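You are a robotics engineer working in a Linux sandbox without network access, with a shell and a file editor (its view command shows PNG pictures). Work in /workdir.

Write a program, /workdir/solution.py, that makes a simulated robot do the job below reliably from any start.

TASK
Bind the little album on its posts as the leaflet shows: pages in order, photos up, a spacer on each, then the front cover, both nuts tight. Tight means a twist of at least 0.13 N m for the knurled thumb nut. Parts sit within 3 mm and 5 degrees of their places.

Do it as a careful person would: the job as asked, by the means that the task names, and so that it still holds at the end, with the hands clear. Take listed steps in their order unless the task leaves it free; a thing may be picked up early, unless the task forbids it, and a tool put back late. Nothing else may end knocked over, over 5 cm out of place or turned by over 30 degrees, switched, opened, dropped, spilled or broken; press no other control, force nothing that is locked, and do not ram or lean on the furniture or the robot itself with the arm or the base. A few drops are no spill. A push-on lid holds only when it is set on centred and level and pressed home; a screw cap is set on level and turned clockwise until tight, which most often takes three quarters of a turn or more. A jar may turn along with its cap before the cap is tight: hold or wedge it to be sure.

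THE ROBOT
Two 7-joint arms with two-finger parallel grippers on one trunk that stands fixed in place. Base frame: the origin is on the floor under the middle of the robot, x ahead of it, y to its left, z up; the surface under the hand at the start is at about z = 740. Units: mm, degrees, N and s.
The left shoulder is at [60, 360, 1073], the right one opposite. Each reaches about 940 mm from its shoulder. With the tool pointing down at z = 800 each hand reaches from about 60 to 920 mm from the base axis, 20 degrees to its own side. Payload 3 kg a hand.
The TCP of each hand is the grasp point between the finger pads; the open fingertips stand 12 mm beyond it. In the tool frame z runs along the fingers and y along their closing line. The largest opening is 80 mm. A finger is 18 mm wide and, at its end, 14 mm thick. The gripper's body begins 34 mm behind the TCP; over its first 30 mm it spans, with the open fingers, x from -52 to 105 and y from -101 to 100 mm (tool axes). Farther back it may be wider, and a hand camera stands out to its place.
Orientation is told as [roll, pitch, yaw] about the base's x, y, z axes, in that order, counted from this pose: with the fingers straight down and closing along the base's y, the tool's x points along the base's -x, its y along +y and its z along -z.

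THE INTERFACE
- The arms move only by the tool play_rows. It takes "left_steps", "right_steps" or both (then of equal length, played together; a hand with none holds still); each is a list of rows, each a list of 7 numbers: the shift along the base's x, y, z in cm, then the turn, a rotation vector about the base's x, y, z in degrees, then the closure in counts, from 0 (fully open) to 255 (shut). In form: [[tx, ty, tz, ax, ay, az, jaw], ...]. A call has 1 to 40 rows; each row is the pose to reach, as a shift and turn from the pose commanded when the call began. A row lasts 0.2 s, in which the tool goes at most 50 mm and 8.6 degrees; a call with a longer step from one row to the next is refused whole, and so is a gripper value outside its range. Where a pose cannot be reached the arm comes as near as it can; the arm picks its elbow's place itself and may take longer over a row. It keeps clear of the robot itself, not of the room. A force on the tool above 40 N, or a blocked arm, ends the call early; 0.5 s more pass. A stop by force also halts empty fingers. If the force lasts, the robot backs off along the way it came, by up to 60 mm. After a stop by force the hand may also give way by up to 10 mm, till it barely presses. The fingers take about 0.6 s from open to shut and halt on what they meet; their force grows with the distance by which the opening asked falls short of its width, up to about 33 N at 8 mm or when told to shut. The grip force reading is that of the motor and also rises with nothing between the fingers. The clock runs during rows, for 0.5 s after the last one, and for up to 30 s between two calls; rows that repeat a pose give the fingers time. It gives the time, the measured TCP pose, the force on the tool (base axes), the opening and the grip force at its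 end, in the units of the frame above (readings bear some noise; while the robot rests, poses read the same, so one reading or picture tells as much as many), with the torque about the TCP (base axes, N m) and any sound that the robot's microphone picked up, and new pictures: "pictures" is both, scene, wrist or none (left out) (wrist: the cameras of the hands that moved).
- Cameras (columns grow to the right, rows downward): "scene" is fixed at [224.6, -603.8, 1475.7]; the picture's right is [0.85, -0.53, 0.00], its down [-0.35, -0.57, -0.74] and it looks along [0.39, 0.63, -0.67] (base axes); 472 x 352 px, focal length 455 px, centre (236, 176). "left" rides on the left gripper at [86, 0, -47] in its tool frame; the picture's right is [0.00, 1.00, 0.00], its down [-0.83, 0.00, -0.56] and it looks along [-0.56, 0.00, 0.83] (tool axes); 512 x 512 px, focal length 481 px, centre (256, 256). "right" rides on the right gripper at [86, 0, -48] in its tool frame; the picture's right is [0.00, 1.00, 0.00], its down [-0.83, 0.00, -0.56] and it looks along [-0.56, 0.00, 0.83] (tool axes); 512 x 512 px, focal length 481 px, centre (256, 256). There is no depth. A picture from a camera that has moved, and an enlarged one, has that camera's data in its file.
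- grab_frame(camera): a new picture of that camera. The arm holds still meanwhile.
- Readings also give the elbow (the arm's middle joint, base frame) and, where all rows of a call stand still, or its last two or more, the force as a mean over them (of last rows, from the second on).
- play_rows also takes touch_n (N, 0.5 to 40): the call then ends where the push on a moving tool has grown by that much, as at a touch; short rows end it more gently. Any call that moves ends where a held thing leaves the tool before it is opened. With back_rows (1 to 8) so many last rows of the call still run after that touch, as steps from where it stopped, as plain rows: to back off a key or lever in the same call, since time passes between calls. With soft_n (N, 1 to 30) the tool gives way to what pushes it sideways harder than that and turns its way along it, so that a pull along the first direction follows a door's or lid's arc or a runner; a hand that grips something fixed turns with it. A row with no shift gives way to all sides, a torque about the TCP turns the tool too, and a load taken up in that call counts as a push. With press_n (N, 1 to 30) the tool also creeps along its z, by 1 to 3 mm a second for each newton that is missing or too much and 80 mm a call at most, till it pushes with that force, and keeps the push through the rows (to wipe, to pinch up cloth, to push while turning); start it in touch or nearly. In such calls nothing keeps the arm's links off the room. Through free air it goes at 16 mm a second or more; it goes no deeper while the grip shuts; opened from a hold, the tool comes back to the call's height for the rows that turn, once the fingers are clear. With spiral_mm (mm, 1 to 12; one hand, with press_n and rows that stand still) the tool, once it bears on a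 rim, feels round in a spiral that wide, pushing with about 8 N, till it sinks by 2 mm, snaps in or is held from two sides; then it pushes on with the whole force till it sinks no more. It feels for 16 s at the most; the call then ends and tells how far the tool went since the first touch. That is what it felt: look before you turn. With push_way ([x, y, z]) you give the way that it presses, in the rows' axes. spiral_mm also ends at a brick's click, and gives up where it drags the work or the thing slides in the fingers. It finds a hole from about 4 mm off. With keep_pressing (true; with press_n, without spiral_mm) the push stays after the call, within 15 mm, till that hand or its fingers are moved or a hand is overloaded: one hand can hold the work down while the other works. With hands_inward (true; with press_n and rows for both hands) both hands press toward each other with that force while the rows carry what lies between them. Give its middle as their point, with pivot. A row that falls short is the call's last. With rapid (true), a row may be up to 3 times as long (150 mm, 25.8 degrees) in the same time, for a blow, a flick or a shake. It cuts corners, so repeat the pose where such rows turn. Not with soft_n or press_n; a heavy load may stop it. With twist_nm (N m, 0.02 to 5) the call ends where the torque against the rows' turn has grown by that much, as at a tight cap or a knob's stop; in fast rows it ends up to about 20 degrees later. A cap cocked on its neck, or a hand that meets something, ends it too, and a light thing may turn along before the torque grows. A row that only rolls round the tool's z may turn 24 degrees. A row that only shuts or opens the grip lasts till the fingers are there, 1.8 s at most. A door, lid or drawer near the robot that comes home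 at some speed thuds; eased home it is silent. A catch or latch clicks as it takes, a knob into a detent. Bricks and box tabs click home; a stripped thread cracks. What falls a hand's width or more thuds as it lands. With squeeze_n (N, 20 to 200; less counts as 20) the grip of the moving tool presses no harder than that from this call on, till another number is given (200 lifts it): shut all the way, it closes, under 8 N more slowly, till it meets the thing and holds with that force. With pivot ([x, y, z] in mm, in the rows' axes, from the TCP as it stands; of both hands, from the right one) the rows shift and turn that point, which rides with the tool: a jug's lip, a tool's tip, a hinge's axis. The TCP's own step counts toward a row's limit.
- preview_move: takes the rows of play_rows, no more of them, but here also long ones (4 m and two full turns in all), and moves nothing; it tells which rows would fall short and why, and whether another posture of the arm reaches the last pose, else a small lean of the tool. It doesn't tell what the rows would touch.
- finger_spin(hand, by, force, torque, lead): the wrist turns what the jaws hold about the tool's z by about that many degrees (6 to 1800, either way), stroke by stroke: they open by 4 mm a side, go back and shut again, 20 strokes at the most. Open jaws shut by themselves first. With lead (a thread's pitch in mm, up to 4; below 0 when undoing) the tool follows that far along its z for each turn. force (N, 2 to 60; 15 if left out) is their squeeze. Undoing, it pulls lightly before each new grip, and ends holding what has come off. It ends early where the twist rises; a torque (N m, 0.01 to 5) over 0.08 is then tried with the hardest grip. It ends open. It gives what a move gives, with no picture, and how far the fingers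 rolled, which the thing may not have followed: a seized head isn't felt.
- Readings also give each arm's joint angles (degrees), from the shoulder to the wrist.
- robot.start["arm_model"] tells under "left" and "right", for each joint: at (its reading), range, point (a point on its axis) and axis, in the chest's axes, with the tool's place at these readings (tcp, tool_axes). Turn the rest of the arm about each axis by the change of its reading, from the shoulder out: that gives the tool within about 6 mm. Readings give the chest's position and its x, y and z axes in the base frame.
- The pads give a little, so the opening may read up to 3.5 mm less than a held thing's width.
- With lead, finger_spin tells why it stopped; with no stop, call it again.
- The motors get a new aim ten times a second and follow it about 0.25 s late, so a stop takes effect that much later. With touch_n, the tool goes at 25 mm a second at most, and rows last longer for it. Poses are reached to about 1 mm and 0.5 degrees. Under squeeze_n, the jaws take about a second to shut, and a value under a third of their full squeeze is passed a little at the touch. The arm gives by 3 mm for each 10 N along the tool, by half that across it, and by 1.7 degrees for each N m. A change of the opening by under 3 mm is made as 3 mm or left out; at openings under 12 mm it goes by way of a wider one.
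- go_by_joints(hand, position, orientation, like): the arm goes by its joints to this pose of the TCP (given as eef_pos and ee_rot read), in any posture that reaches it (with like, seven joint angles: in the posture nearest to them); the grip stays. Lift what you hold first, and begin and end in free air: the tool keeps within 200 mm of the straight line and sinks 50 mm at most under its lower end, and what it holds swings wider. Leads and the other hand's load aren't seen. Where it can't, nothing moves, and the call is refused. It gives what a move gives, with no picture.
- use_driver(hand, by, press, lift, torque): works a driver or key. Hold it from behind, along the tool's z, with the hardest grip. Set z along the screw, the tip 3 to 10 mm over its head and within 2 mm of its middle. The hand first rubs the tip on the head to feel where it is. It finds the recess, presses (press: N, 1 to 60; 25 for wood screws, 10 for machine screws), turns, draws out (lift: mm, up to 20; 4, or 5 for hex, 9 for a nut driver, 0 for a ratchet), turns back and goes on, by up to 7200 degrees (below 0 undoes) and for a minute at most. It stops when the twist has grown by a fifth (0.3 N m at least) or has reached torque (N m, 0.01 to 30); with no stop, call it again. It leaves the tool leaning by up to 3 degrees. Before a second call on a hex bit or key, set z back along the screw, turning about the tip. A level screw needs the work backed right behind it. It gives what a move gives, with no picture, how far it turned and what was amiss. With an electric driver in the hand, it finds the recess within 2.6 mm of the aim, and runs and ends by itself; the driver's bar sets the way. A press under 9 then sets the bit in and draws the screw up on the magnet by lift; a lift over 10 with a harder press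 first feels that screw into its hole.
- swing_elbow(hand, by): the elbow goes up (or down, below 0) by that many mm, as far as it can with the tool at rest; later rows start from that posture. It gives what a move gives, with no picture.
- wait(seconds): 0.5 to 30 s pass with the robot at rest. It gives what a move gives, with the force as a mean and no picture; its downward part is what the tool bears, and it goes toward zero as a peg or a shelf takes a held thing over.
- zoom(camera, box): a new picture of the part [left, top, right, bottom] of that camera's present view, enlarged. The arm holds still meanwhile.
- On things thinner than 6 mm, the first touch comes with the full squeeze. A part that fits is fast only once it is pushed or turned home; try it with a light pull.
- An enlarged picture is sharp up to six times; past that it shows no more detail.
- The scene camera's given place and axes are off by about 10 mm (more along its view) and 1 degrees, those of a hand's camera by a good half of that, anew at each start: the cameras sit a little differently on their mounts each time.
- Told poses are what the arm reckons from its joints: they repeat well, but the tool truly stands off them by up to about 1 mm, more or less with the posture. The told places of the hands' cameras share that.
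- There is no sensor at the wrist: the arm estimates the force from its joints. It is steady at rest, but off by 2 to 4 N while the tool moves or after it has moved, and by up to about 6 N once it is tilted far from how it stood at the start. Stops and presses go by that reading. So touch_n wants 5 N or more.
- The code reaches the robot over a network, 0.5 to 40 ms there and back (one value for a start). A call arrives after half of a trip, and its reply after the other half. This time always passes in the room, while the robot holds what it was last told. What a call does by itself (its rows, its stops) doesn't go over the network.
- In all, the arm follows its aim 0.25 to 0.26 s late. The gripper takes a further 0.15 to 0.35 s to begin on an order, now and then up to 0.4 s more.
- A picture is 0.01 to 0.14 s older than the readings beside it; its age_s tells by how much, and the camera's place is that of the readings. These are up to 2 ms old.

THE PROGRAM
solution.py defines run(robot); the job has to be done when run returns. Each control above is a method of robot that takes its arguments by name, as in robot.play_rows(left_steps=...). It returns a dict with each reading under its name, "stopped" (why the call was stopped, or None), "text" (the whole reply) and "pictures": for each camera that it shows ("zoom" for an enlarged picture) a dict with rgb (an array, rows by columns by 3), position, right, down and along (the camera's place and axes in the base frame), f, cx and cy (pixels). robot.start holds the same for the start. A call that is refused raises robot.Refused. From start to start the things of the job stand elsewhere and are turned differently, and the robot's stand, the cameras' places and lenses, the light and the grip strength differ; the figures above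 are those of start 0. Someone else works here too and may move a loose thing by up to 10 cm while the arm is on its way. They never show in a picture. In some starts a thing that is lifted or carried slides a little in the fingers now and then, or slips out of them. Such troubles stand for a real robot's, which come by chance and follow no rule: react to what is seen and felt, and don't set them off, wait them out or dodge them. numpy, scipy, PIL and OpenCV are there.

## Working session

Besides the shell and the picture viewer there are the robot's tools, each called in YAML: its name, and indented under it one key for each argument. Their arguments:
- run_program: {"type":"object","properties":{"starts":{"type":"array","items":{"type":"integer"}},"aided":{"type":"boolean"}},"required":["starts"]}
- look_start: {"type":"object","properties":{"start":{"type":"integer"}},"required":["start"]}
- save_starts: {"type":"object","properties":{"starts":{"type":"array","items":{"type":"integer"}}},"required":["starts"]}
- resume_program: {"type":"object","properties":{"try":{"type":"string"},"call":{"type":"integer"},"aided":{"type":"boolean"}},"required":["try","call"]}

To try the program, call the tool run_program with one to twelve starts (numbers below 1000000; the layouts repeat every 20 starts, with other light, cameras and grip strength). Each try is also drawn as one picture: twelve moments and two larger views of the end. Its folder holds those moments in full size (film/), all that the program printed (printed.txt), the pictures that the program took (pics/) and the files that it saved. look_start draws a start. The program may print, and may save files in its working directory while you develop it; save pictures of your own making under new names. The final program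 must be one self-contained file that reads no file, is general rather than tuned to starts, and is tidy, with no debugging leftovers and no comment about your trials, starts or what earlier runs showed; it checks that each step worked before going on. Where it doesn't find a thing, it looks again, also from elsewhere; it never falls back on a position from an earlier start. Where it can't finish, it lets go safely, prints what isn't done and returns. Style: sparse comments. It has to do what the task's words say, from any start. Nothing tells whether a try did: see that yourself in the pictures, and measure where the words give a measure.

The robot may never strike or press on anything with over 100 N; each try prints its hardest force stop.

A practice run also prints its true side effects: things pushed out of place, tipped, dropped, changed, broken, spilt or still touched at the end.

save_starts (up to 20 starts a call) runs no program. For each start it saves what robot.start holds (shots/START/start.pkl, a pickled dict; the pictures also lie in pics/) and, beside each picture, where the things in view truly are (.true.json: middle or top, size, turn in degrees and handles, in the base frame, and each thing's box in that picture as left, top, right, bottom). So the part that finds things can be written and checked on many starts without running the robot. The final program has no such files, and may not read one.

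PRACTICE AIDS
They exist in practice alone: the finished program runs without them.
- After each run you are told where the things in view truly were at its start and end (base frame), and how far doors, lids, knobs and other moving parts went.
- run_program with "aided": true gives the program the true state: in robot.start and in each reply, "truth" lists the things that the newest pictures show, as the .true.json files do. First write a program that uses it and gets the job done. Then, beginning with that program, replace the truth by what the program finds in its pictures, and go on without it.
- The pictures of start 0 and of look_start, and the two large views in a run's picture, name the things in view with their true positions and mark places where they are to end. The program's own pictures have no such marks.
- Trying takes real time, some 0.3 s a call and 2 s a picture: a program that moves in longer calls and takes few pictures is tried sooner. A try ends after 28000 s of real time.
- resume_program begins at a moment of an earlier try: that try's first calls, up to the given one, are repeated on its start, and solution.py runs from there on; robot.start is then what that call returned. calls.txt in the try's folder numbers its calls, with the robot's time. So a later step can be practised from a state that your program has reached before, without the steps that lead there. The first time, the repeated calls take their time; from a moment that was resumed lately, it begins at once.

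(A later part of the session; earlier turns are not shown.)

```bash
cd /workdir && cat dev/p3_job.py
```

```text
BOARD_Z, REST_HIGH, JIG_HIGH = 754.0, 10.0, 12.0
PITCH, TIGHT = 0.8, 0.2
COUNTS = {**dict.fromkeys(PAGES + ('cover', 'back'), 1), 'spacer': 5, 'nut': 2}
SLIDES = [(x, 0, z, 0, a, 0) for x, z, a in ((0, 0, 0), (0, -6, 0), (8, 0, 0), (-8, 0, 0), (0, 0, 9), (0, 0, -9),
                                             (0, 0, 18), (0, 0, -18), (16, 0, 0), (-16, 0, 0))]
NAMES = {'cover': 'front cover', 'back': 'back cover', 'spacer': 'spacer', 'nut': 'nut'}


class Trouble(Exception):
    pass


class Part:
    def __init__(self, kind, T):
        self.kind, self.T, self.sure = kind, T, False


def name_of(kind):
    return NAMES.get(kind, kind + ' page')


def level(T, z=None):
    return pose([T[0, 3], T[1, 3], T[2, 3] if z is None else z], turn(UP, heading(T)))


def slab(T, x, y, z, step=4.0):
    """Points all over a rectangle of a frame."""
    gx, gy = (np.linspace(a, b, int((b - a) / step) + 2) for a, b in (x, y))
    return apply(T, np.stack(np.meshgrid(gx, gy, [z]), -1).reshape(-1, 3))


def shape_of(part):
    a, b = length_of(part.kind) / 2, width_of(part.kind) / 2
    top = thickness_of(part.kind) + PHOTO * (part.kind in PAGES)
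    return np.r_[slab(part.T, (-a, a), (-b, b), top), slab(part.T, (-a, a), (-b, b), 0)]


def room_under(tool, narrow, wide, points, floor):
    """How far the hand could sink before it meets points or floor, the jaws anywhere between two widths."""
    Q = apply(inv(tool), points)
    a, b = narrow / 2, wide / 2
    boxes = [(-52, 105, -101, 101, -34)]
    for half, y0, y1, z in ((9, a, b + 14, TIPS), (13, a + 2, b + 32, -8)):
        boxes += [(-half, half, y0, y1, z), (-half, half, -y1, -y0, z)]
    room = np.inf
    for x0, x1, y0, y1, z in boxes:
        under = (Q[:, 0] > x0 - 2) & (Q[:, 0] < x1 + 2) & (Q[:, 1] > y0 - 2) & (Q[:, 1] < y1 + 2)
        corners = apply(tool, [(x, y, z) for x in (x0, x1) for y in (y0, y1)])
        room = min(room, Q[under, 2].min(initial=np.inf) - z, corners[:, 2].min() - floor)
    return room


def grip_pose(kind, along, spin, lean, cant, under):
    """The tool in a part's frame. It leans about its closing line and cants about the part's length."""
    R = turn([1, 0, 0], cant) @ turn(UP, spin) @ turn([0, 1, 0], lean) @ DOWN
    t = thickness_of(kind)
    return pose(np.array([along, 0, t / 2]) - (TIPS - under - t / 2) * R[:, 2], R)


@functools.cache
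def grips_for(kind):
    """All ways to hold a part, the plainest first, as (cost, tool in the part's frame, cant)."""
    if kind == 'nut':
        options = [(0, spin, lean, 0, under, 0.4 * (-under - 2)) for spin in range(0, 360, 15)
                   for lean in (0, 8, -8, 16, -16) for under in (-2, -4)]
    else:
        depths = {8: 0, 6: 1, 4: 2.5, 2: 4, -0.6: 8}
        alongs = (0, 17, -17, 54, -54) if kind == 'spacer' else (0, 15, -15, 30, -30, 45, -45, 58, -58)
        options = [(along, spin, lean, cant, under, depths[under]) for along in alongs for spin in (0, 180)
                   for lean in (0, 6, -6, 12, -12, 18, -18, 26, -26) for cant in (0, 2.5, -2.5, 5, -5) for under in depths
                   if under - width_of(kind) / 2 * np.sin(np.radians(abs(cant))) > -0.7]
    grips = []
    for along, spin, lean, cant, under, cost in options:
        G = grip_pose(kind, along, spin, lean, cant, under)
        in_view = LENGTH / 2 - along * G[0, 0]
        grips.append((cost + 0.03 * abs(along) + 0.12 * abs(lean) + 0.5 * abs(cant) + 0.08 * max(0, 55 - in_view), G))
    return sorted(grips, key=lambda grip: grip[0])


class Job:
    def __init__(self, robot):
        self.robot = robot
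        self.arms = [Arm(robot, hand) for hand in ('right', 'left')]
        self.parts, self.rests = [], []
        self.album, self.height = None, thickness_of('back')
        self.active = None

    # Moving

    def move(self, arm, *targets, **options):
        stop = arm.go(*targets, **options)
        if stop:
            raise Trouble(f'the {arm.hand} arm stopped: {stop[:110]}')

    def travel(self, arm, T, **options):
        """Goes to a pose over the top of everything on the board, with the other arm out of the way."""
        if self.active is not arm:
            for other in self.arms:
                if other is not arm:
                    self.park(other)
            self.active = arm
        self.cross(arm, T, **options)

    def cross(self, arm, T, **options):
        high = arm.floor + 95
        way = [moved(X, (high - X[2, 3]) * UP) for X in (arm.aim, T) if X[2, 3] < high]
        self.move(arm, *way, T, **options)

    def park(self, arm):
        T = pose([430, 470 * arm.side, 1060], attitude(0))
        if np.abs(arm.aim - T).max() > 0.1:
            self.cross(arm, T)

    def home_in(self, arm, target, holes, close):
        """Comes down to a pose, and again with a corrected aim while the holes (tool frame) are off."""
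        aim = target
        for _ in range(5):
            self.move(arm, moved(aim, 6 * UP), speed=10, hold=0)
            self.move(arm, aim, speed=3)
            miss = np.linalg.norm((apply(arm.tool, holes) - apply(target, holes))[:, :2], axis=1).max()
            if miss < close:
                break
            aim = aim @ twist(0.5 * untwist(inv(arm.tool) @ target))
        log('  home', _, miss)

    # Looking

    def overview(self, arm, y):
        self.travel(arm, pose([520, y, 1130], attitude(0, (0, 12))))
        view = arm.look()
        dump('over', view)
        if arm.grey is None:
            arm.grey = view.grey
        return view

    def sightings(self, view, kinds, centre, half, floor):
        found = []
        for kind in kinds:
            z = floor + (0 if kind == 'nut' else REST_HIGH)
            for score, T in spot_parts(view, kind, centre, half, z, COUNTS[kind] + 1, 2.0 if kind == 'nut' else 3.0):
                if kind == 'nut':
                    T, fit = fit_part([view], kind, T, (6, 6, 1, 0.1, 0.1, 0.1), (5, 3, 1.5, 1.0))
                else:
                    T, fit = fit_part([view], kind, T, (8, 8, 5, 2, 2, 8), (7, 4, 2.5, 1.6, 1.0))
                if score > 0.55 and fit > 0.6:
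                    found.append((score + fit, Part(kind, T)))
        return found

    def note(self, sightings):
        """Takes the best sightings as parts, as long as their place is free and their kind is short."""
        for _, part in sorted(sightings, key=lambda s: (s[1].kind == 'nut', -s[0])):
            taken = False
            for other in self.parts:
                x, y, _ = np.abs(apply(inv(other.T), part.T[:3, 3]))
                taken |= x < length_of(other.kind) / 2 + 5 and y < width_of(other.kind) / 2 + 5
            if not taken and sum(other.kind == part.kind for other in self.parts) < COUNTS[part.kind]:
                self.parts.append(part)

    def survey(self):
        right, left = self.arms
        found = []
        for arm, y in ((left, 200), (right, -360), (right, -80)):
            view = self.overview(arm, y)
            found += self.sightings(view, COUNTS, view.hit(view.c + [0, -30], BOARD_Z), 270, BOARD_Z)
        self.note(found)
        log('parts', [(p.kind, *p.T[:2, 3].round().astype(int).tolist()) for p in self.parts])
        back = [part for part in self.parts if part.kind == 'back']
        if not back:
            raise Trouble('the back cover is not in sight')
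        self.parts.remove(back[0])
        self.album = level(back[0].T, BOARD_Z + JIG_HIGH)

    def read_leaflet(self, arm):
        x, y = self.album[:2, 3]
        for back, aside in ((60, 0), (90, -50), (90, 50), (20, 0)):
            self.travel(arm, arm.within_reach(pose([x - back, y + aside, 1120], attitude(0, (0, -20)))))
            view = arm.look()
            dump('leaflet', view, album=self.album)
            order = page_order(view, self.album[:3, 3] + [210, 0, 0])
            if order:
                return order
        raise Trouble('the leaflet could not be read')

    def calibrate(self, arm):
        """Finds how the camera sits on the hand, and the board's height, by looking at the parts from several sides."""
        pages = [part for part in self.parts if width_of(part.kind) > 30]
        x, y = min(pages, key=lambda part: np.linalg.norm(part.T[:2, 3] - [620, 250 * arm.side])).T[:2, 3]
        own = -90 * arm.side
        views = []
        for yaw, back, high, pitch in ((0, -55, 170, 25), (0, -5, 140, 0), (-0.7 * own, 10, 135, 0), (own, 15, 135, 0)):
            self.travel(arm, pose([x, y, arm.floor + high] + attitude(yaw)[:, 0] * back, attitude(yaw, (0, pitch))), hold=2)
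            views.append(arm.look())
        seen = []
        for view in views:
            for part in self.parts:
                if part.kind != 'nut' and view.shows(view.px(apply(part.T, outline(part.kind)[0]))).mean() > 0.45:
                    T, fit = fit_part([view], part.kind, part.T, (12, 12, 8, 1.5, 1.5, 3), (16, 9, 5, 2.5, 1.6, 1.0, 0.7))
                    if fit > 0.75:
                        seen.append((part, part_edges(view, part.kind, T, 0.7)))
        parts = list({part: 0 for part, _ in seen})

        def place(part, x):
            i = 6 + 4 * parts.index(part)
            return pose(part.T[:3, 3] + x[i:i + 3], turn(UP, heading(part.T) + x[i + 3]))

        def residuals(x):
            for view in views:
                view.set_fix(twist(x[:6]))
            return np.concatenate([e.misfit(place(part, x)) for part, e in seen]), np.concatenate([e.w for _, e in seen])

        sigma = np.r_[8, 8, 8, 1, 1, 1, [20, 20, 20, 5] * len(parts)]
        x0 = solve(residuals, np.zeros(len(sigma)), sigma, 30, 4)[0]
        x, spread = solve(lambda v: residuals(x0 + v), -x0, sigma, 1.2)
        x = x + x0
        r = residuals(x)[0]
        arm.fix = twist(x[:6])
        arm.floor = np.median([place(part, x)[2, 3] for part in parts]) - REST_HIGH
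        log('calib', arm.hand, x[:6], spread[:3], np.median(np.abs(r)), len(seen), arm.floor)

    def find_posts(self, arm):
        """Measures the album by its posts, with the hand turned as it is when it brings a part."""
        def look(yaw, eye):
            R = attitude(yaw)
            self.travel(arm, arm.within_reach(pose(eye - R @ (MOUNT[arm.hand] @ arm.fix)[:3, 3], R)), hold=2)
            view = arm.look()
            dump('posts', view)
            return view

        def fit_posts(views, T, reaches):
            return refine(lambda X, reach: [post_edges(v, X, self.height, reach) for v in views], T,
                          (5, 5, 0.01, 0.01, 0.01, 2), reaches)

        T = level(self.album, arm.floor + JIG_HIGH)
        if arm.album is None:
            view = look(0, T[:3, 3] + [-95, 0, 175])
            T = fit_part([view], 'back', T, (12, 12, 0.1, 0.01, 0.01, 3), (14, 7, 4, 2.5))[0]
            T = max((fit_posts([view], T @ pose(R=turn(UP, a)), (3, 1.6, 1.0)) for a in (0, 180)), key=lambda f: f[1])[0]
        end = arm.side * np.sign(T[1, 0])
        views = [look(heading(T) + 90 + 90 * end, apply(T, [end * 88, y, POST_TOP + 97])) for y in (22, -18)]
        T, fit = fit_posts(views, T, (5, 3, 1.6, 1.0, 0.7))
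        log('album', arm.hand, T[:3, 3], heading(T), fit)
        if fit < 0.4:
            raise Trouble('the posts are not in sight')
        self.album = arm.album = T

    def locate(self, arm, part, reaches):
        """Looks at a part from where the arm is, and says whether it lies about where it was."""
        view = arm.look()
        dump('loc_' + part.kind, view, T=part.T)
        if part.kind == 'nut':
            T, fit = fit_part([view], 'nut', level(part.T, arm.floor), (8, 8, 0.1, 0.1, 0.1, 0.1), reaches)
        else:
            T, fit = fit_part([view], part.kind, part.T, (8, 8, 5, 2, 2, 8), reaches, [(x, 0, 0, 0, 0, 0) for x in (0, 9, -9)])
        log('  loc', part.kind, T[:3, 3], heading(T), tilt(T), fit)
        if fit > 0.55:
            part.T = level(T) if tilt(T) < 3 else T
            for rest in self.rests:
                if rest.kind == part.kind and np.linalg.norm(rest.T[:3, 3] - T[:3, 3]) < 16 and T[2, 3] > arm.floor + 7:
                    rest.T = rest.T if rest.sure else level(T)
                    rest.sure = True
        return fit > 0.55

    def in_hand(self, arm, kind, H):
        """The pose of the held part in the tool's frame."""
        if abs(arm.width + 1.0 - width_of(kind)) > 3.0:
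            raise Trouble(f'the {name_of(kind)} is not in the fingers')
        view = arm.look()
        dump('held_' + kind, view, H=H)
        T0 = view.tool @ H
        if kind == 'nut':
            T, fit = fit_part([view], kind, T0, (2, 2, 0.7, 3, 3, 0.1), (4, 2.5, 1.5, 1.0))
        else:
            T, fit = fit_part([view], kind, T0, (6, 1, 3, 0.7, 4, 0.3), FINE, SLIDES)
        log('  held', untwist(inv(T0) @ T), fit, arm.width)
        if fit < 0.4:
            raise Trouble(f'the {name_of(kind)} is not seen well in the fingers')
        return inv(view.tool) @ T

    # Planning

    def obstacles(self, arm, skip=None):
        A = arm.album
        points = [slab(A, (-83, 83), (-38, 38), 4), slab(A, (-74, 74), (-29, 29), self.height)]
        points += [slab(A, (x - 3, x + 3), (17, 23), POST_TOP) for x in (-HOLE_X, HOLE_X)]
        points += [shape_of(part) for part in self.parts if part is not skip]
        for rest in self.rests:
            y = 13 if rest.kind == 'spacer' else 21
            points += [slab(rest.T, (x - 4, x + 4), (-y, y), 0) for x in (-35, 35)]
        return np.concatenate(points)

    def seats(self, arm, kind, post=None):
        """The poses in which a part may end on the stack."""
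        if kind == 'nut':
            return [arm.album @ pose([post, hole_y('back'), POST_TOP - 5], turn(UP, a)) for a in range(0, 360, 30)]
        return [arm.album @ pose([0, hole_y('back') - hole_y(kind), self.height], turn(UP, a))
                for a in ((0, 180) if kind == 'spacer' else (0,))]

    @staticmethod
    def strain(arm, T):
        """How awkward a tool pose is; infinite out of reach."""
        if not arm.reaches(T):
            return np.inf
        stretch, roll = arm.posture(T)
        return 0.004 * max(0, -T[1, 3] * arm.side) + 0.004 * abs(roll - 45) + 0.01 * max(0, stretch - 680)

    def best_seat(self, arm, seats, G):
        """The cost of the best seat and its number. The camera is to be on the arm's own side."""
        turned = [1 - arm.side * (T @ G)[1, 0] for T in seats]
        return min((self.strain(arm, T @ G) + (a if len(seats) > 2 or a < 1 else np.inf), i)
                   for i, (T, a) in enumerate(zip(seats, turned)))

    def plan(self, part, post=None, bound=np.inf, direct=True):
        """The best (cost, arm, grip) that takes a part, and if direct also brings it to the album."""
        best = (bound, None, None)
        wide = width_of(part.kind) + 12
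        for arm in self.arms:
            points = self.obstacles(arm, part)
            points = points[np.linalg.norm(points - part.T[:3, 3], axis=1) < 230]
            seats = self.seats(arm, part.kind, post)
            for cost, G in grips_for(part.kind):
                if cost >= best[0]:
                    break
                cost += self.strain(arm, part.T @ G)
                if cost < best[0] and direct:
                    cost += self.best_seat(arm, seats, G)[0]
                if cost < best[0] and room_under(part.T @ G, width_of(part.kind) + 4, wide, points, arm.floor) > 0.5:
                    best = (cost, arm, G)
        return best

    def relay_place(self, arm, part, G):
        """A free pair of rests that this arm reaches, from where the part can be brought to the album."""
        best = (np.inf, None)
        for rest in self.rests:
            free = all(np.linalg.norm(other.T[:2, 3] - rest.T[:2, 3]) > 45 for other in self.parts)
            if free and width_of(rest.kind) >= width_of(part.kind):
                for flip in (0, 180):
                    T = rest.T @ pose(R=turn(UP, flip))
                    cost = self.strain(arm, T @ G)
                    if cost < best[0] and room_under(T @ G, width_of(part.kind) + 4, width_of(part.kind) + 10,
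                                                     self.obstacles(arm, part), arm.floor) > 0.3:
                        cost += self.plan(Part(part.kind, T), bound=best[0] - cost)[0]
                        if cost < best[0]:
                            best = (cost, T)
        return best[1]

    # Handling

    def pick(self, arm, part, G):
        """Takes a part up. Gives its pose in the tool's frame."""
        kind, planned = part.kind, part.T
        arm.jaw = arm.counts(width_of(kind) + 12)
        self.travel(arm, arm.within_reach(moved(part.T @ G, 100 * UP + 6 * (part.T @ G)[:3, 0])))
        if not self.locate(arm, part, (12, 7, 4, 2.5, 1.6, 1.0)):
            raise Trouble(f'the {name_of(kind)} is not where it was')
        if not arm.reaches(part.T @ G, -4) or np.linalg.norm(part.T[:3, 3] - planned[:3, 3]) > 6:
            return None
        self.move(arm, moved(part.T @ G, 20 * UP))
        if not self.locate(arm, part, (5, 2.5, 1.6, 1.0, 0.7)):
            raise Trouble(f'the {name_of(kind)} is not where it was')
        if arm.go(part.T @ G, speed=6, touch_n=8) and arm.tool[2, 3] > (part.T @ G)[2, 3] + 2.5:
            raise Trouble(f'the fingers met something beside the {name_of(kind)}')
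        arm.set_jaw(0, 5)
        H = self.in_hand(arm, kind, inv(arm.tool) @ part.T)
        self.move(arm, moved(arm.aim, 12 * UP), speed=6, hold=0)
        return H

    def let_go(self, arm, kind):
        arm.set_jaw(width_of(kind) + 10)
        self.move(arm, moved(arm.aim, 15 * UP), moved(arm.aim, 75 * UP), speed=25)

    def carry(self, arm, T, H):
        """Brings a held part to a pose, passing over the posts."""
        high = arm.album[2, 3] + POST_TOP + 14
        here = arm.aim @ H
        way = [moved(X, max(0, high - X[2, 3]) * UP) @ inv(H) for X in (here, T)]
        self.move(arm, *way, T @ inv(H), speed=30)

    def set_down(self, arm, part, H, T):
        self.carry(arm, moved(T, 15 * UP), H)
        H = self.in_hand(arm, part.kind, H)
        arm.go(moved(T, 0.5 * UP) @ inv(H), speed=4, touch_n=6)
        part.T = T
        self.let_go(arm, part.kind)

    def thread(self, arm, part, H):
        """Lowers a held page, spacer or cover over both posts and lets it go just above the stack."""
        kind = part.kind
        seats = self.seats(arm, kind)
        seat = seats[self.best_seat(arm, seats, inv(H))[1]]
        tips = moved(seat, (POST_TOP - self.height) * UP)
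        holes = [(x, hole_y(kind), 0) for x in (-HOLE_X, HOLE_X)]
        self.carry(arm, moved(tips, 14 * UP), H)
        for attempt in range(4):
            H = self.in_hand(arm, kind, H)
            self.home_in(arm, moved(tips, 2.5 * UP) @ inv(H), apply(H, holes), 0.45)
            end = seat @ inv(H)
            under = arm.album[2, 3] + self.height + PHOTO * (kind == 'spacer')
            posts = apply(arm.album, [(x, hole_y('back'), POST_TOP) for x in (-HOLE_X, HOLE_X)])
            drop = max(0, 1.0 - room_under(end, width_of(kind), width_of(kind) + 10, posts, under))
            way = POST_TOP + 2.5 - self.height - drop
            start = arm.aim
            stop = arm.go(moved(start, -min(way, 10) * UP), speed=2.5, touch_n=8)
            before, H = H, self.in_hand(arm, kind, H)
            slid = np.abs(apply(H, holes) - apply(before, holes)).max()
            log('  enter', stop and stop[:60], slid, drop, arm.force)
            if not stop and slid < 2:
                stop = way > 10 and arm.go(moved(start, -way * UP), speed=5, touch_n=12)
                left = (arm.tool @ H)[2, 3] - seat[2, 3]
                log('  down', stop and stop[:60], left, arm.force)
                if left < drop + 4:
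                    break
            self.move(arm, moved(start, 10 * UP), speed=8)
        else:
            raise Trouble(f'the {name_of(kind)} does not go on the posts')
        self.let_go(arm, kind)
        view = arm.look()
        dump('seat_' + kind, view, T=seat)
        T, fit = fit_part([view], kind, seat, (2, 2, 3, 2, 2, 2), FINE, SLIDES[:1])
        log('  seat', untwist(inv(seat) @ T), fit)
        if fit < 0.4:
            raise Trouble(f'the {name_of(kind)} is not seen on the posts')

    def set_nut(self, arm, H, post):
        seats = self.seats(arm, 'nut', post)
        seat = seats[self.best_seat(arm, seats, inv(H))[1]]
        tip = moved(seat, 5 * UP)
        self.carry(arm, moved(tip, 14 * UP), H)
        for attempt in range(4):
            H = self.in_hand(arm, 'nut', H)
            self.home_in(arm, moved(tip, 2.5 * UP) @ inv(H), H[None, :3, 3], 0.3)
            start = arm.aim
            stop = arm.go(moved(start, -10 * UP), speed=1.5, touch_n=6)
            depth = tip[2, 3] - (arm.tool @ H)[2, 3]
            log('  nut on', stop and stop[:60], depth, arm.force)
            if depth > 3:
                break
            self.move(arm, moved(start, 10 * UP), speed=8)
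        else:
            raise Trouble('the nut does not go on its post')
        arm.set_jaw(2 * NUT_R + 12)
        return seat

    def nut_on_post(self, arm, T):
        view = arm.look()
        dump('nutpost', view, T=T)
        T, fit = fit_part([view], 'nut', T, (0.5, 0.5, 4, 0.5, 0.5, 0.1), (5, 3, 1.5, 1.0))
        log('  nut at', apply(inv(arm.album), T[:3, 3]), fit)
        if fit < 0.5:
            raise Trouble('the nut is not on its post')
        return level(T)

    def tighten(self, arm, T):
        for _ in range(8):
            T = self.nut_on_post(arm, T)
            grip = arm.within_reach(pose(T[:3, 3] + 15 * UP, attitude(yaw_and_lean(arm.aim[:3, :3])[0])))
            grip = pose(T[:3, 3] + 5.5 * UP - 9.5 * grip[:3, 2], grip[:3, :3])
            arm.jaw = arm.counts(2 * NUT_R + 12)
            self.move(arm, grip, speed=5)
            reply = self.robot.finger_spin(hand=arm.hand, by=900, force=15, torque=TIGHT, lead=PITCH)
            arm.take(reply)
            arm.aim, arm.jaw = arm.tool, arm.counts(arm.width)
            log('  spin', tilt(grip), reply['stopped'], '|', reply['text'][:260].replace('\n', ' '), {k: v for k, v in reply.items() if 'fingers' in k or 'strokes' in k or 'twist' in k})
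            if reply.get('fingers rolled', 900) < 880:
                break
        T = self.nut_on_post(arm, T)
        self.let_go(arm, 'nut')

    def fetch(self, kind, post=None):
        """Picks a part of this kind so that it can go to the album, by way of the other arm if need be."""
        for _ in range(6):
            parts = [part for part in self.parts if part.kind == kind]
            if not parts:
                raise Trouble(f'no {name_of(kind)} is in sight')
            (cost, arm, G), part = min(((self.plan(part, post), part) for part in parts), key=lambda p: p[0][0])
            place = None
            if arm is None:
                (cost, arm, G), part = min(((self.plan(part, direct=False), part) for part in parts), key=lambda p: p[0][0])
                place = None if arm is None else self.relay_place(arm, part, G)
                if place is None:
                    raise Trouble(f'the {name_of(kind)} is out of reach')
            log(kind, arm.hand, 'relay' if place is not None else '', cost, G[:3, 3], G[:3, 2], 't', arm.reply['t'])
            H = self.pick(arm, part, G)
            if H is None:
                continue
            if place is None:
                return arm, part, H
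            self.set_down(arm, part, H, place)
        raise Trouble(f'the {name_of(kind)} could not be picked up')

    def bind(self):
        self.survey()
        right, left = self.arms
        pages = self.read_leaflet(right)
        for arm in (left, right):
            self.calibrate(arm)
            self.find_posts(arm)
        self.rests = [Part(part.kind, level(part.T, BOARD_Z + REST_HIGH)) for part in self.parts if part.kind != 'nut']
        for kind in [kind for page in pages for kind in (page, 'spacer')] + ['cover']:
            arm, part, H = self.fetch(kind)
            self.thread(arm, part, H)
            self.parts.remove(part)
            self.height += thickness_of(kind)
        for post in (-HOLE_X, HOLE_X):
            arm, part, H = self.fetch('nut', post)
            T = self.set_nut(arm, H, post)
            self.parts.remove(part)
            self.tighten(arm, T)


def run(robot):
    job = Job(robot)
    try:
        job.bind()
        print('The album is bound.')
    except Trouble as trouble:
        print('Not done:', trouble)
        log('FAIL', trouble)
    for arm in job.arms:
        job.park(arm)
```

View /workdir/start0/pics/000_scene.png

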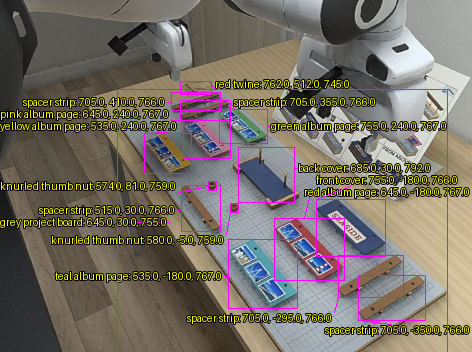

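```bash
cd /workdir && ls runs/009_start2 | head -20; ls runs/009_start2/film; cat runs/009_start2/log.txt | cut -c1-220; cat dev/load.py dev/show.py dev/mont.py; nproc; free -g
```

```text
calls.txt
film
film.png
log.txt
pics
printed.txt
solution.py
v001_over.pkl
v002_over.pkl
v003_over.pkl
v004_leaflet.pkl
v005_posts.pkl
v006_posts.pkl
v007_posts.pkl
v008_posts.pkl
v009_posts.pkl
v010_posts.pkl
v011_loc_red.pkl
v012_loc_red.pkl
v013_loc_red.pkl
00_0s.png
01_41s.png
02_64s.png
03_92s.png
04_122s.png
05_153s.png
06_203s.png
07_256s.png
08_321s.png
09_399s.png
10_604s.png
11_775s.png
[1][2][3]parts [('red', 587, -276), ('teal', 477, -276), ('spacer', 653, 249), ('pink', 593, 134), ('spacer', 647, -391), ('back', 627, -66), ('spacer', 653, 304), ('yellow', 483, 135), ('spacer', 648, -446), ('cover', 6
[4]  leaflet red 0.04 0.01 -0.46
  leaflet yellow 0.03 0.01 -0.45
  leaflet green 0.04 0.01 -0.7
  leaflet teal 0.04 0.01 -0.7
  leaflet pink 0.04 0.02 -0.7
calib left [ 5.37 -0.29  0.98 -0.33 -0.01 -0.24] [0.43 0.54 0.31] 0.2 10 753.54
[5][6][7]album left [635.12 -70.38 765.41] -89.88 0.7
calib right [-4.9   7.55  0.35 -0.18 -0.02 -0.08] [0.44 0.64 0.32] 0.21 10 756.02
[8][9][10]album right [635.8  -70.79 767.87] -90.19 0.68
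red right  3.44 [0. 0. 8.] [ 0.  0. -1.] t 86.9
[11]  loc red [ 595.69 -281.23  765.43] -90.21 0.23 1.0
red right  0.94 [0. 0. 4.] [ 0.  0. -1.] t 89.7
[12]  loc red [ 595.97 -281.17  765.39] -90.2 0.35 1.0
[13]  loc red [ 595.77 -280.93  765.84] -90.13 0.18 0.97
[14]  held [ 0.13  0.1   0.11 -0.    0.08 -0.08] 0.95 57.0
[15]  held [-0.07  0.02 -0.15  0.   -0.13 -0.03] 0.92 57.0
  home 0 0.34
[16]  held [ 0.13  0.01 -0.15  0.02 -0.17 -0.04] 0.75 57.0
  enter None 0.29 11.79 [0.2 0.2 1.4]
  down None 11.67 [ 1.7 -1.8  0.6]
[17]  seat [ 0.01  0.08  0.39  0.25  0.02 -0.01] 0.89
spacer left  0.82 [0. 0. 4.] [ 0.  0. -1.] t 64.3
[18]  loc spacer [654.86 254.34 763.65] 0.1 0.36 0.81
[19]  loc spacer [655.12 254.45 763.46] 0.11 0.55 0.93
[20]  held [-0.19  0.21 -0.02  0.05 -0.06 -0.07] 0.98 17.1
[21]  held [ 0.01  0.12  0.05 -0.   -0.09  0.11] 0.77 17.1
  home 1 0.35
[22]  held [-0.1  -0.   -0.49 -0.12  0.46  0.02] 0.72 17.1
  enter None 0.89 13.02 [1.7 0.9 1.2]
  down None 12.83 [1.1 1.6 1.4]
[23]  seat [-0.31 -0.12  0.71  0.1  -0.11 -0.18] 0.88
yellow left  1.1 [0. 0. 4.] [ 0.  0. -1.] t 140.8
[24]  loc yellow [485.01 139.27 763.93] -89.91 0.08 0.99
[25]  loc yellow [484.97 139.36 763.95] -89.98 0.35 0.99
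[26]  held [-0.04 -0.1   0.43 -0.76 -0.51  0.08] 1.0 57.0
[27]  held [ 0.04  0.01 -0.35 -0.06  0.25 -0.01] 0.93 57.0
  home 0 0.3
[28]  held [-0.03  0.06 -0.16  0.    0.17  0.05] 0.85 57.0
  enter None 0.31 9.89 [ 0.2 -1.4  1.4]
  down None 10.08 [-0.7 -0.6  1. ]
[29]  seat [ 0.53  0.32  0.85  0.34 -0.06  0.06] 0.72
spacer left  0.84 [0. 0. 4.] [ 0.  0. -1.] t 163.0
[30]  loc spacer [655.21 309.57 763.57] 0.12 0.24 0.98
[31]  loc spacer [655.1  309.57 763.4 ] 0.11 0.51 0.93
[32]  held [-0.08 -0.57 -0.03  0.07  0.03  0.  ] 0.97 17.1
[33]  held [ 0.08  0.12  0.23  0.02 -0.31  0.12] 0.87 17.1
  home 1 0.18
[34]  held [-0.11 -0.07 -1.02 -0.05  0.99 -0.03] 0.79 17.1
  enter None 1.88 13.51 [0.7 0.6 2.1]
  down None 12.78 [1.2 0.3 1.1]
[35]  seat [-0.83 -0.32  2.09 -0.03  0.58 -0.25] 0.7
green left  1.14 [0. 0. 4.] [ 0.  0. -1.] t 189.6
[36]  loc green [705.31 139.19 763.67] -89.9 0.19 0.9
green left  1.14 [0. 0. 4.] [ 0.  0. -1.] t 192.2
[37]  loc green [705.03 139.25 763.69] -89.93 0.14 0.92
[38]  loc green [705.16 139.59 763.83] -89.98 0.48 0.95
[39]  held [-0.12  0.14  0.37 -0.16 -0.32  0.07] 0.98 57.0
[40]  held [ 0.02  0.05 -0.24  0.16  0.17  0.03] 0.94 57.0
  home 0 0.41
[41]  held [ 0.03  0.02 -0.24  0.07  0.07  0.02] 0.81 57.0
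  enter None 0.28 9.37 [ 1.2 -0.5  0.3]
  down None 9.51 [-0.2 -0.3  0.8]
[42]  seat [ 0.34 -0.12  0.35  0.42 -0.19  0.1 ] 0.78
spacer left  1.29 [0. 0. 4.] [ 0.  0. -1.] t 212.7
[43]  loc spacer [465.14 -70.41 763.97] 90.05 0.14 0.95
spacer left  1.31 [0. 0. 4.] [ 0.  0. -1.] t 215.0
[44]  loc spacer [465.35 -70.68 763.48] 90.09 0.23 0.95
[45]  loc spacer [465.08 -70.84 763.72] 90.12 0.48 0.93
[46]  held [ 0.47 -0.33  0.3   0.08  0.36 -0.  ] 0.94 17.1
[47]  held [-0.04 -0.14 -0.32 -0.   -0.22  0.2 ] 0.83 17.1
  home 0 0.18
[48]  held [ 0.07  0.06  0.11  0.09  0.12 -0.01] 0.81 17.1
  enter None 0.21 12.89 [1.6 0.3 2. ]
  down None 13.43 [0.5 0.3 2.7]
[49]  seat [ 0.34 -0.41  0.79 -0.07 -0.1   0.02] 0.87
teal left  2.1 [0. 0. 4.] [ 0.  0. -1.] t 235.2
[50]  loc teal [ 484.79 -280.86  763.43] -89.89 0.6 0.82
teal right  1.93 [0. 0. 6.] [ 0.  0. -1.] t 115.3
[51]  loc teal [ 486.11 -280.97  765.65] -90.21 0.27 1.0
[52]  loc teal [ 485.8  -281.03  765.62] -90.14 0.12 0.99
[53]  held [ 0.    1.01  0.5   0.68 -0.24  0.12] 0.98 57.0
[54]  held [ 0.07  0.02 -0.07  0.09  0.01  0.01] 0.95 57.0
  home 0 0.35
[55]  held [ 0.01 -0.    0.    0.04 -0.01 -0.01] 0.69 57.0
  enter None 0.02 7.99 [ 1.2  1.3 -1.1]
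  down stopped in row 4 (right hand): the force on the tool changed 16.81 [ 0.8 -0.6 -0.4]
[56]  held [-0.03  0.    0.09  0.21 -0.13 -0.01] 0.98 57.0
  home 0 0.36
[57]  held [-0.04 -0.   -0.01  0.08  0.01 -0.03] 0.86 57.0
  enter None 0.03 8.31 [ 1.6 -0.8  0. ]
  down None 8.96 [ 0.5 -0.4  0.9]
[58]  seat [ 0.07  0.45 -0.44  0.93  0.03 -0.04] 0.9
spacer right  1.63 [0. 0. 6.] [ 0.  0. -1.] t 272.9
[59]  loc spacer [ 655.66 -395.91  765.91] -0.14 0.2 0.91
spacer right  0.63 [0. 0. 4.] [ 0.  0. -1.] t 276.6
[60]  loc spacer [ 655.69 -395.87  765.77] -0.13 0.16 0.96
[61]  loc spacer [ 655.6  -395.78  765.7 ] -0.16 0.57 0.95
[62]  held [-0.26  0.1   0.42 -0.08 -0.33 -0.04] 0.96 17.1
[63]  held [ 0.05  0.07 -0.09 -0.01  0.01 -0.  ] 1.0 17.1
  home 0 0.29
[64]  held [-0.09  0.02  0.12 -0.01 -0.06  0.04] 0.86 17.1
  enter None 0.17 12.87 [ 2.8 -0.3 -0.1]
  down None 13.32 [ 1.6  0.3 -0.2]
[65]  seat [-0.25 -0.03  0.26 -0.07  0.09  0.17] 0.82
pink left  1.13 [0. 0. 4.] [ 0.  0. -1.] t 243.3
[66]  loc pink [595.17 139.47 763.74] -89.93 0.12 0.98
[67]  loc pink [595.08 139.66 763.99] -89.96 0.34 0.99
[68]  held [-0.08 -0.1   0.04 -0.04 -0.2  -0.06] 1.0 57.0
[69]  held [-0.09 -0.06  0.09 -0.52  0.17 -0.01] 0.93 57.0
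  home 2 0.15
[70]  held [ 0.07  0.06  0.2   0.37 -0.46 -0.  ] 0.85 57.0
  enter None 0.73 10.27 [-1.3  0.3  1.6]
  down None 10.46 [-1.2  0.2  1.4]
[71]  seat [ 0.27  0.39  0.21  0.45 -0.12 -0.14] 0.86
spacer right  1.65 [0. 0. 6.] [ 0.  0. -1.] t 300.5
[72]  loc spacer [ 655.74 -450.84  765.14] -0.12 0.72 0.79
spacer right  0.65 [0. 0. 4.] [ 0.  0. -1.] t 332.5
[73]  loc spacer [ 655.71 -450.91  765.21] -0.21 0.42 0.97
[74]  loc spacer [ 655.56 -450.8   765.39] -0.18 0.58 0.95
[75]  held [-0.18  0.04  0.03 -0.09 -0.12  0.08] 0.98 17.1
[76]  held [-0.06 -0.01  0.07 -0.01  0.09 -0.03] 0.98 17.1
  home 1 0.31
[77]  held [ 0.03  0.03  0.31 -0.04 -0.42  0.04] 0.93 17.1
  enter None 0.67 12.66 [0.4 0.6 0.8]
  down False 13.37 [0.4 0.6 0.8]
[78]  seat [-0.07 -0.64 -0.75 -0.14 -0.24  0.18] 0.89
cover right  2.4 [15.  0.  6.] [ 0.  0. -1.] t 353.5
[79]  loc cover [ 705.95 -280.91  765.58] -90.17 0.62 1.0
cover right  0.94 [0. 0. 4.] [ 0.  0. -1.] t 356.1
[80]  loc cover [ 705.76 -281.08  765.51] -90.17 0.41 0.99
[81]  loc cover [ 705.69 -281.05  766.18] -90.19 1.1 0.96
[82]  held [-0.01 -0.61 -0.17  0.19 -0.17 -0.03] 0.85 57.0
[83]  held [ 0.1  -0.14  0.15  0.36 -0.04 -0.01] 0.89 57.0
  home 2 0.36
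[84]  held [ 0.    0.06  0.01 -0.29  0.12  0.05] 0.89 57.0
  enter None 0.19 9.2 [1.2 0.1 0.6]
  down False 9.07 [1.2 0.1 0.6]
[85]  seat [ 0.07 -0.27 -0.91  0.96  0.2  -0.07] 0.91
nut left  0.64 [ 0.  0. 14.] [ 0.  0. -1.] t 329.8
[86]  loc nut [546.33 -25.56 753.53] 0.0 0.0 0.93
nut left  0.62 [ 0.  0. 14.] [ 0.  0. -1.] t 385.8
[87]  loc nut [546.43 -25.69 753.53] 0.0 0.0 0.93
[88]  loc nut [546.26 -25.51 753.56] 0.0 0.0 0.95
[89]  held [ 0.05 -0.52  0.21  0.03  1.57 -0.  ] 1.0 16.7
[90]  held [-0.24 -0.1   0.12 -0.46  0.1   0.  ] 1.0 16.7
  home 0 0.2
  nut on stopped in row 9 (left hand): the force on the tool changed  4.41 [ 0.6 -1.1  2.5]
[91]  nut at [-50.22  20.15  47.92] 0.91
  spin 0.0 None | t: 466.1 left_eef_pos: [654.4, -20.1, 826.9] left_ee_rot: [-0.6, 0.3, -90.7] left_ft_force: [0.9, 0.7, 1.5] left_mean force: [0.91, 0.78, 1.6] left_torque: [-0.07, 0.2, -0.17] left_width: 27.3 left_grip
[92]  nut at [-50.41  19.89  46.09] 0.97
  spin 0.0 None | t: 527.6 left_eef_pos: [654.7, -19.7, 824.4] left_ee_rot: [0.0, 0.1, -90.5] left_ft_force: [0.2, -2.4, 0.2] left_mean force: [0.18, -2.37, 0.19] left_torque: [0.29, -0.12, -0.09] left_width: 26.4 left_g
[93]  nut at [-50.35  19.53  44.16] 0.98
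  spin 0.0 the twist at the wrist rose to the torque asked for | t: 572.9 left_eef_pos: [654.6, -20.8, 824.3] left_ee_rot: [0.0, -0.1, -80.7] left_ft_force: [1.2, -1.0, -0.2] left_mean force: [1.4, -1.02, -0.16] left_tor
[94]  nut at [-50.04  19.37  43.47] 0.94
nut right  1.23 [ 0.  0. 16.] [ 0.  0. -1.] t 381.8
[95]  loc nut [ 530.46 -105.35  756.02] 0.0 0.0 0.93
nut right  0.52 [ 0.  0. 14.] [ 0.  0. -1.] t 583.9
[96]  loc nut [ 530.55 -105.51  756.02] 0.0 0.0 0.92
[97]  loc nut [ 530.3  -105.6   756.03] 0.0 0.0 1.0
[98]  held [ 0.52  0.15  0.17  0.04 -0.05  0.  ] 1.0 17.1
[99]  held [-0.07 -0.02  0.04  0.23  0.27 -0.  ] 1.0 17.1
  home 2 0.02
  nut on stopped in row 9 (right hand): the force on the tool changed 4.81 [1.7 1.5 0. ]
[100]  nut at [50.73 20.28 47.8 ] 0.98
  spin 0.0 None | t: 659.9 left_eef_pos: [429.5, 470.6, 1060.0] left_ee_rot: [0.0, 0.1, -0.2] left_ft_force: [0.5, 0.3, -0.1] left_mean force: [0.59, 0.22, -0.14] left_torque: [-0.08, -0.14, -0.1] left_width: 27.0 left_g
[101]  nut at [50.17 20.77 45.42] 0.94
  spin 0.0 None | t: 720.6 left_eef_pos: [429.5, 470.6, 1060.0] left_ee_rot: [0.0, 0.1, -0.2] left_ft_force: [0.9, 0.6, -0.2] left_mean force: [0.86, 0.66, -0.18] left_torque: [-0.16, -0.02, -0.18] left_width: 27.0 left_
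[102]  nut at [49.81 20.5  43.82] 0.97
  spin 0.0 the twist at the wrist rose to the torque asked for | t: 767.8 left_eef_pos: [429.5, 470.6, 1060.0] left_ee_rot: [0.0, 0.1, -0.2] left_ft_force: [0.2, -0.8, 0.0] left_mean force: [0.11, -0.88, -0.02] left_torq
[103]  nut at [50.07 19.88 42.21] 0.8
import sys, json, glob, pickle, os
from PIL import Image
exec(open('/workdir/dev/p1_vision.py').read()+open('/workdir/dev/p2_arm.py').read())
np.set_printoptions(precision=2,suppress=True,linewidth=200)
def log(*a): print(*[round(float(x), 3) if isinstance(x, (float, np.floating)) else x for x in a])
def pic(f):
    d=json.load(open(f[:-4]+'.json')); d['rgb']=np.array(Image.open(f).convert('RGB')); return d
def undump(f):
    d,extra=pickle.load(open(f,'rb')); v=View.__new__(View); v.__dict__.update(d); v.img=v.img.astype(np.float32); return v,extra
def draw(v,sets,out=None,k=2):
    im=cv2.resize(np.clip(v.img,0,255).astype(np.uint8),None,fx=k,fy=k,interpolation=cv2.INTER_CUBIC)
    for uv,col in sets:
        for u in uv: cv2.circle(im,tuple(int(round(a)) for a in (np.clip(u,-9,9999)+.5)*k-.5),1,col,-1)
    if out: Image.fromarray(im).save(out)
    return im
exec(open('/workdir/dev/load.py').read())
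# usage: show.py cols file.pkl ... ; overlays the expected pose (green) and refit edges (red)
cols=int(sys.argv[1]); ims=[]
for f in sys.argv[2:]:
    v,ex=undump(f); name=os.path.basename(f)[:-4]; kind=name.split('_')[-1]
    sets=[]
    T=ex.get('T'); T=v.tool@ex['H'] if 'H' in ex else T
    if 'nutpost' in name: kind='nut'
    if T is not None and kind in TINT:
        T2,fit=fit_part([v],kind,T,(6,3,3,1,6,2))
        e=part_edges(v,kind,T2,.7)
        sets=[(e.uv,(255,255,0))]
        if kind!='nut': sets.append((v.px(apply(T,outline(kind)[0])),(0,255,0)))
        print(name,'grey',v.grey,untwist(inv(T)@T2),round(fit,2))
    im=draw(v,sets,k=1).copy(); cv2.putText(im,f.split('/')[-2][4:]+' '+name,(4,14),0,.5,(255,255,0)); ims.append(im)
while len(ims)%cols: ims.append(0*ims[0])
Image.fromarray(np.vstack([np.hstack(ims[i:i+cols]) for i in range(0,len(ims),cols)])).save('/tmp/m.png')
import sys, glob
from PIL import Image, ImageDraw
def mont(files, out, cols=3, size=512):
    rows=(len(files)+cols-1)//cols
    W=Image.new('RGB',(size*cols,size*rows))
    for i,f in enumerate(files):
        im=Image.open(f).convert('RGB'); k=size/max(im.size); im=im.resize((int(im.width*k),int(im.height*k)),Image.LANCZOS)
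        ImageDraw.Draw(im).text((4,4),f.split('/')[-1],fill=(255,255,0))
        W.paste(im,(size*(i%cols),size*(i//cols)))
    W.save(out)
if __name__=='__main__':
    mont(sys.argv[4:], sys.argv[1], int(sys.argv[2]), int(sys.argv[3]))
2
               total        used        free      shared  buff/cache   available
Mem:               3           0           3           0           0           3
Swap:              0           0           0
```

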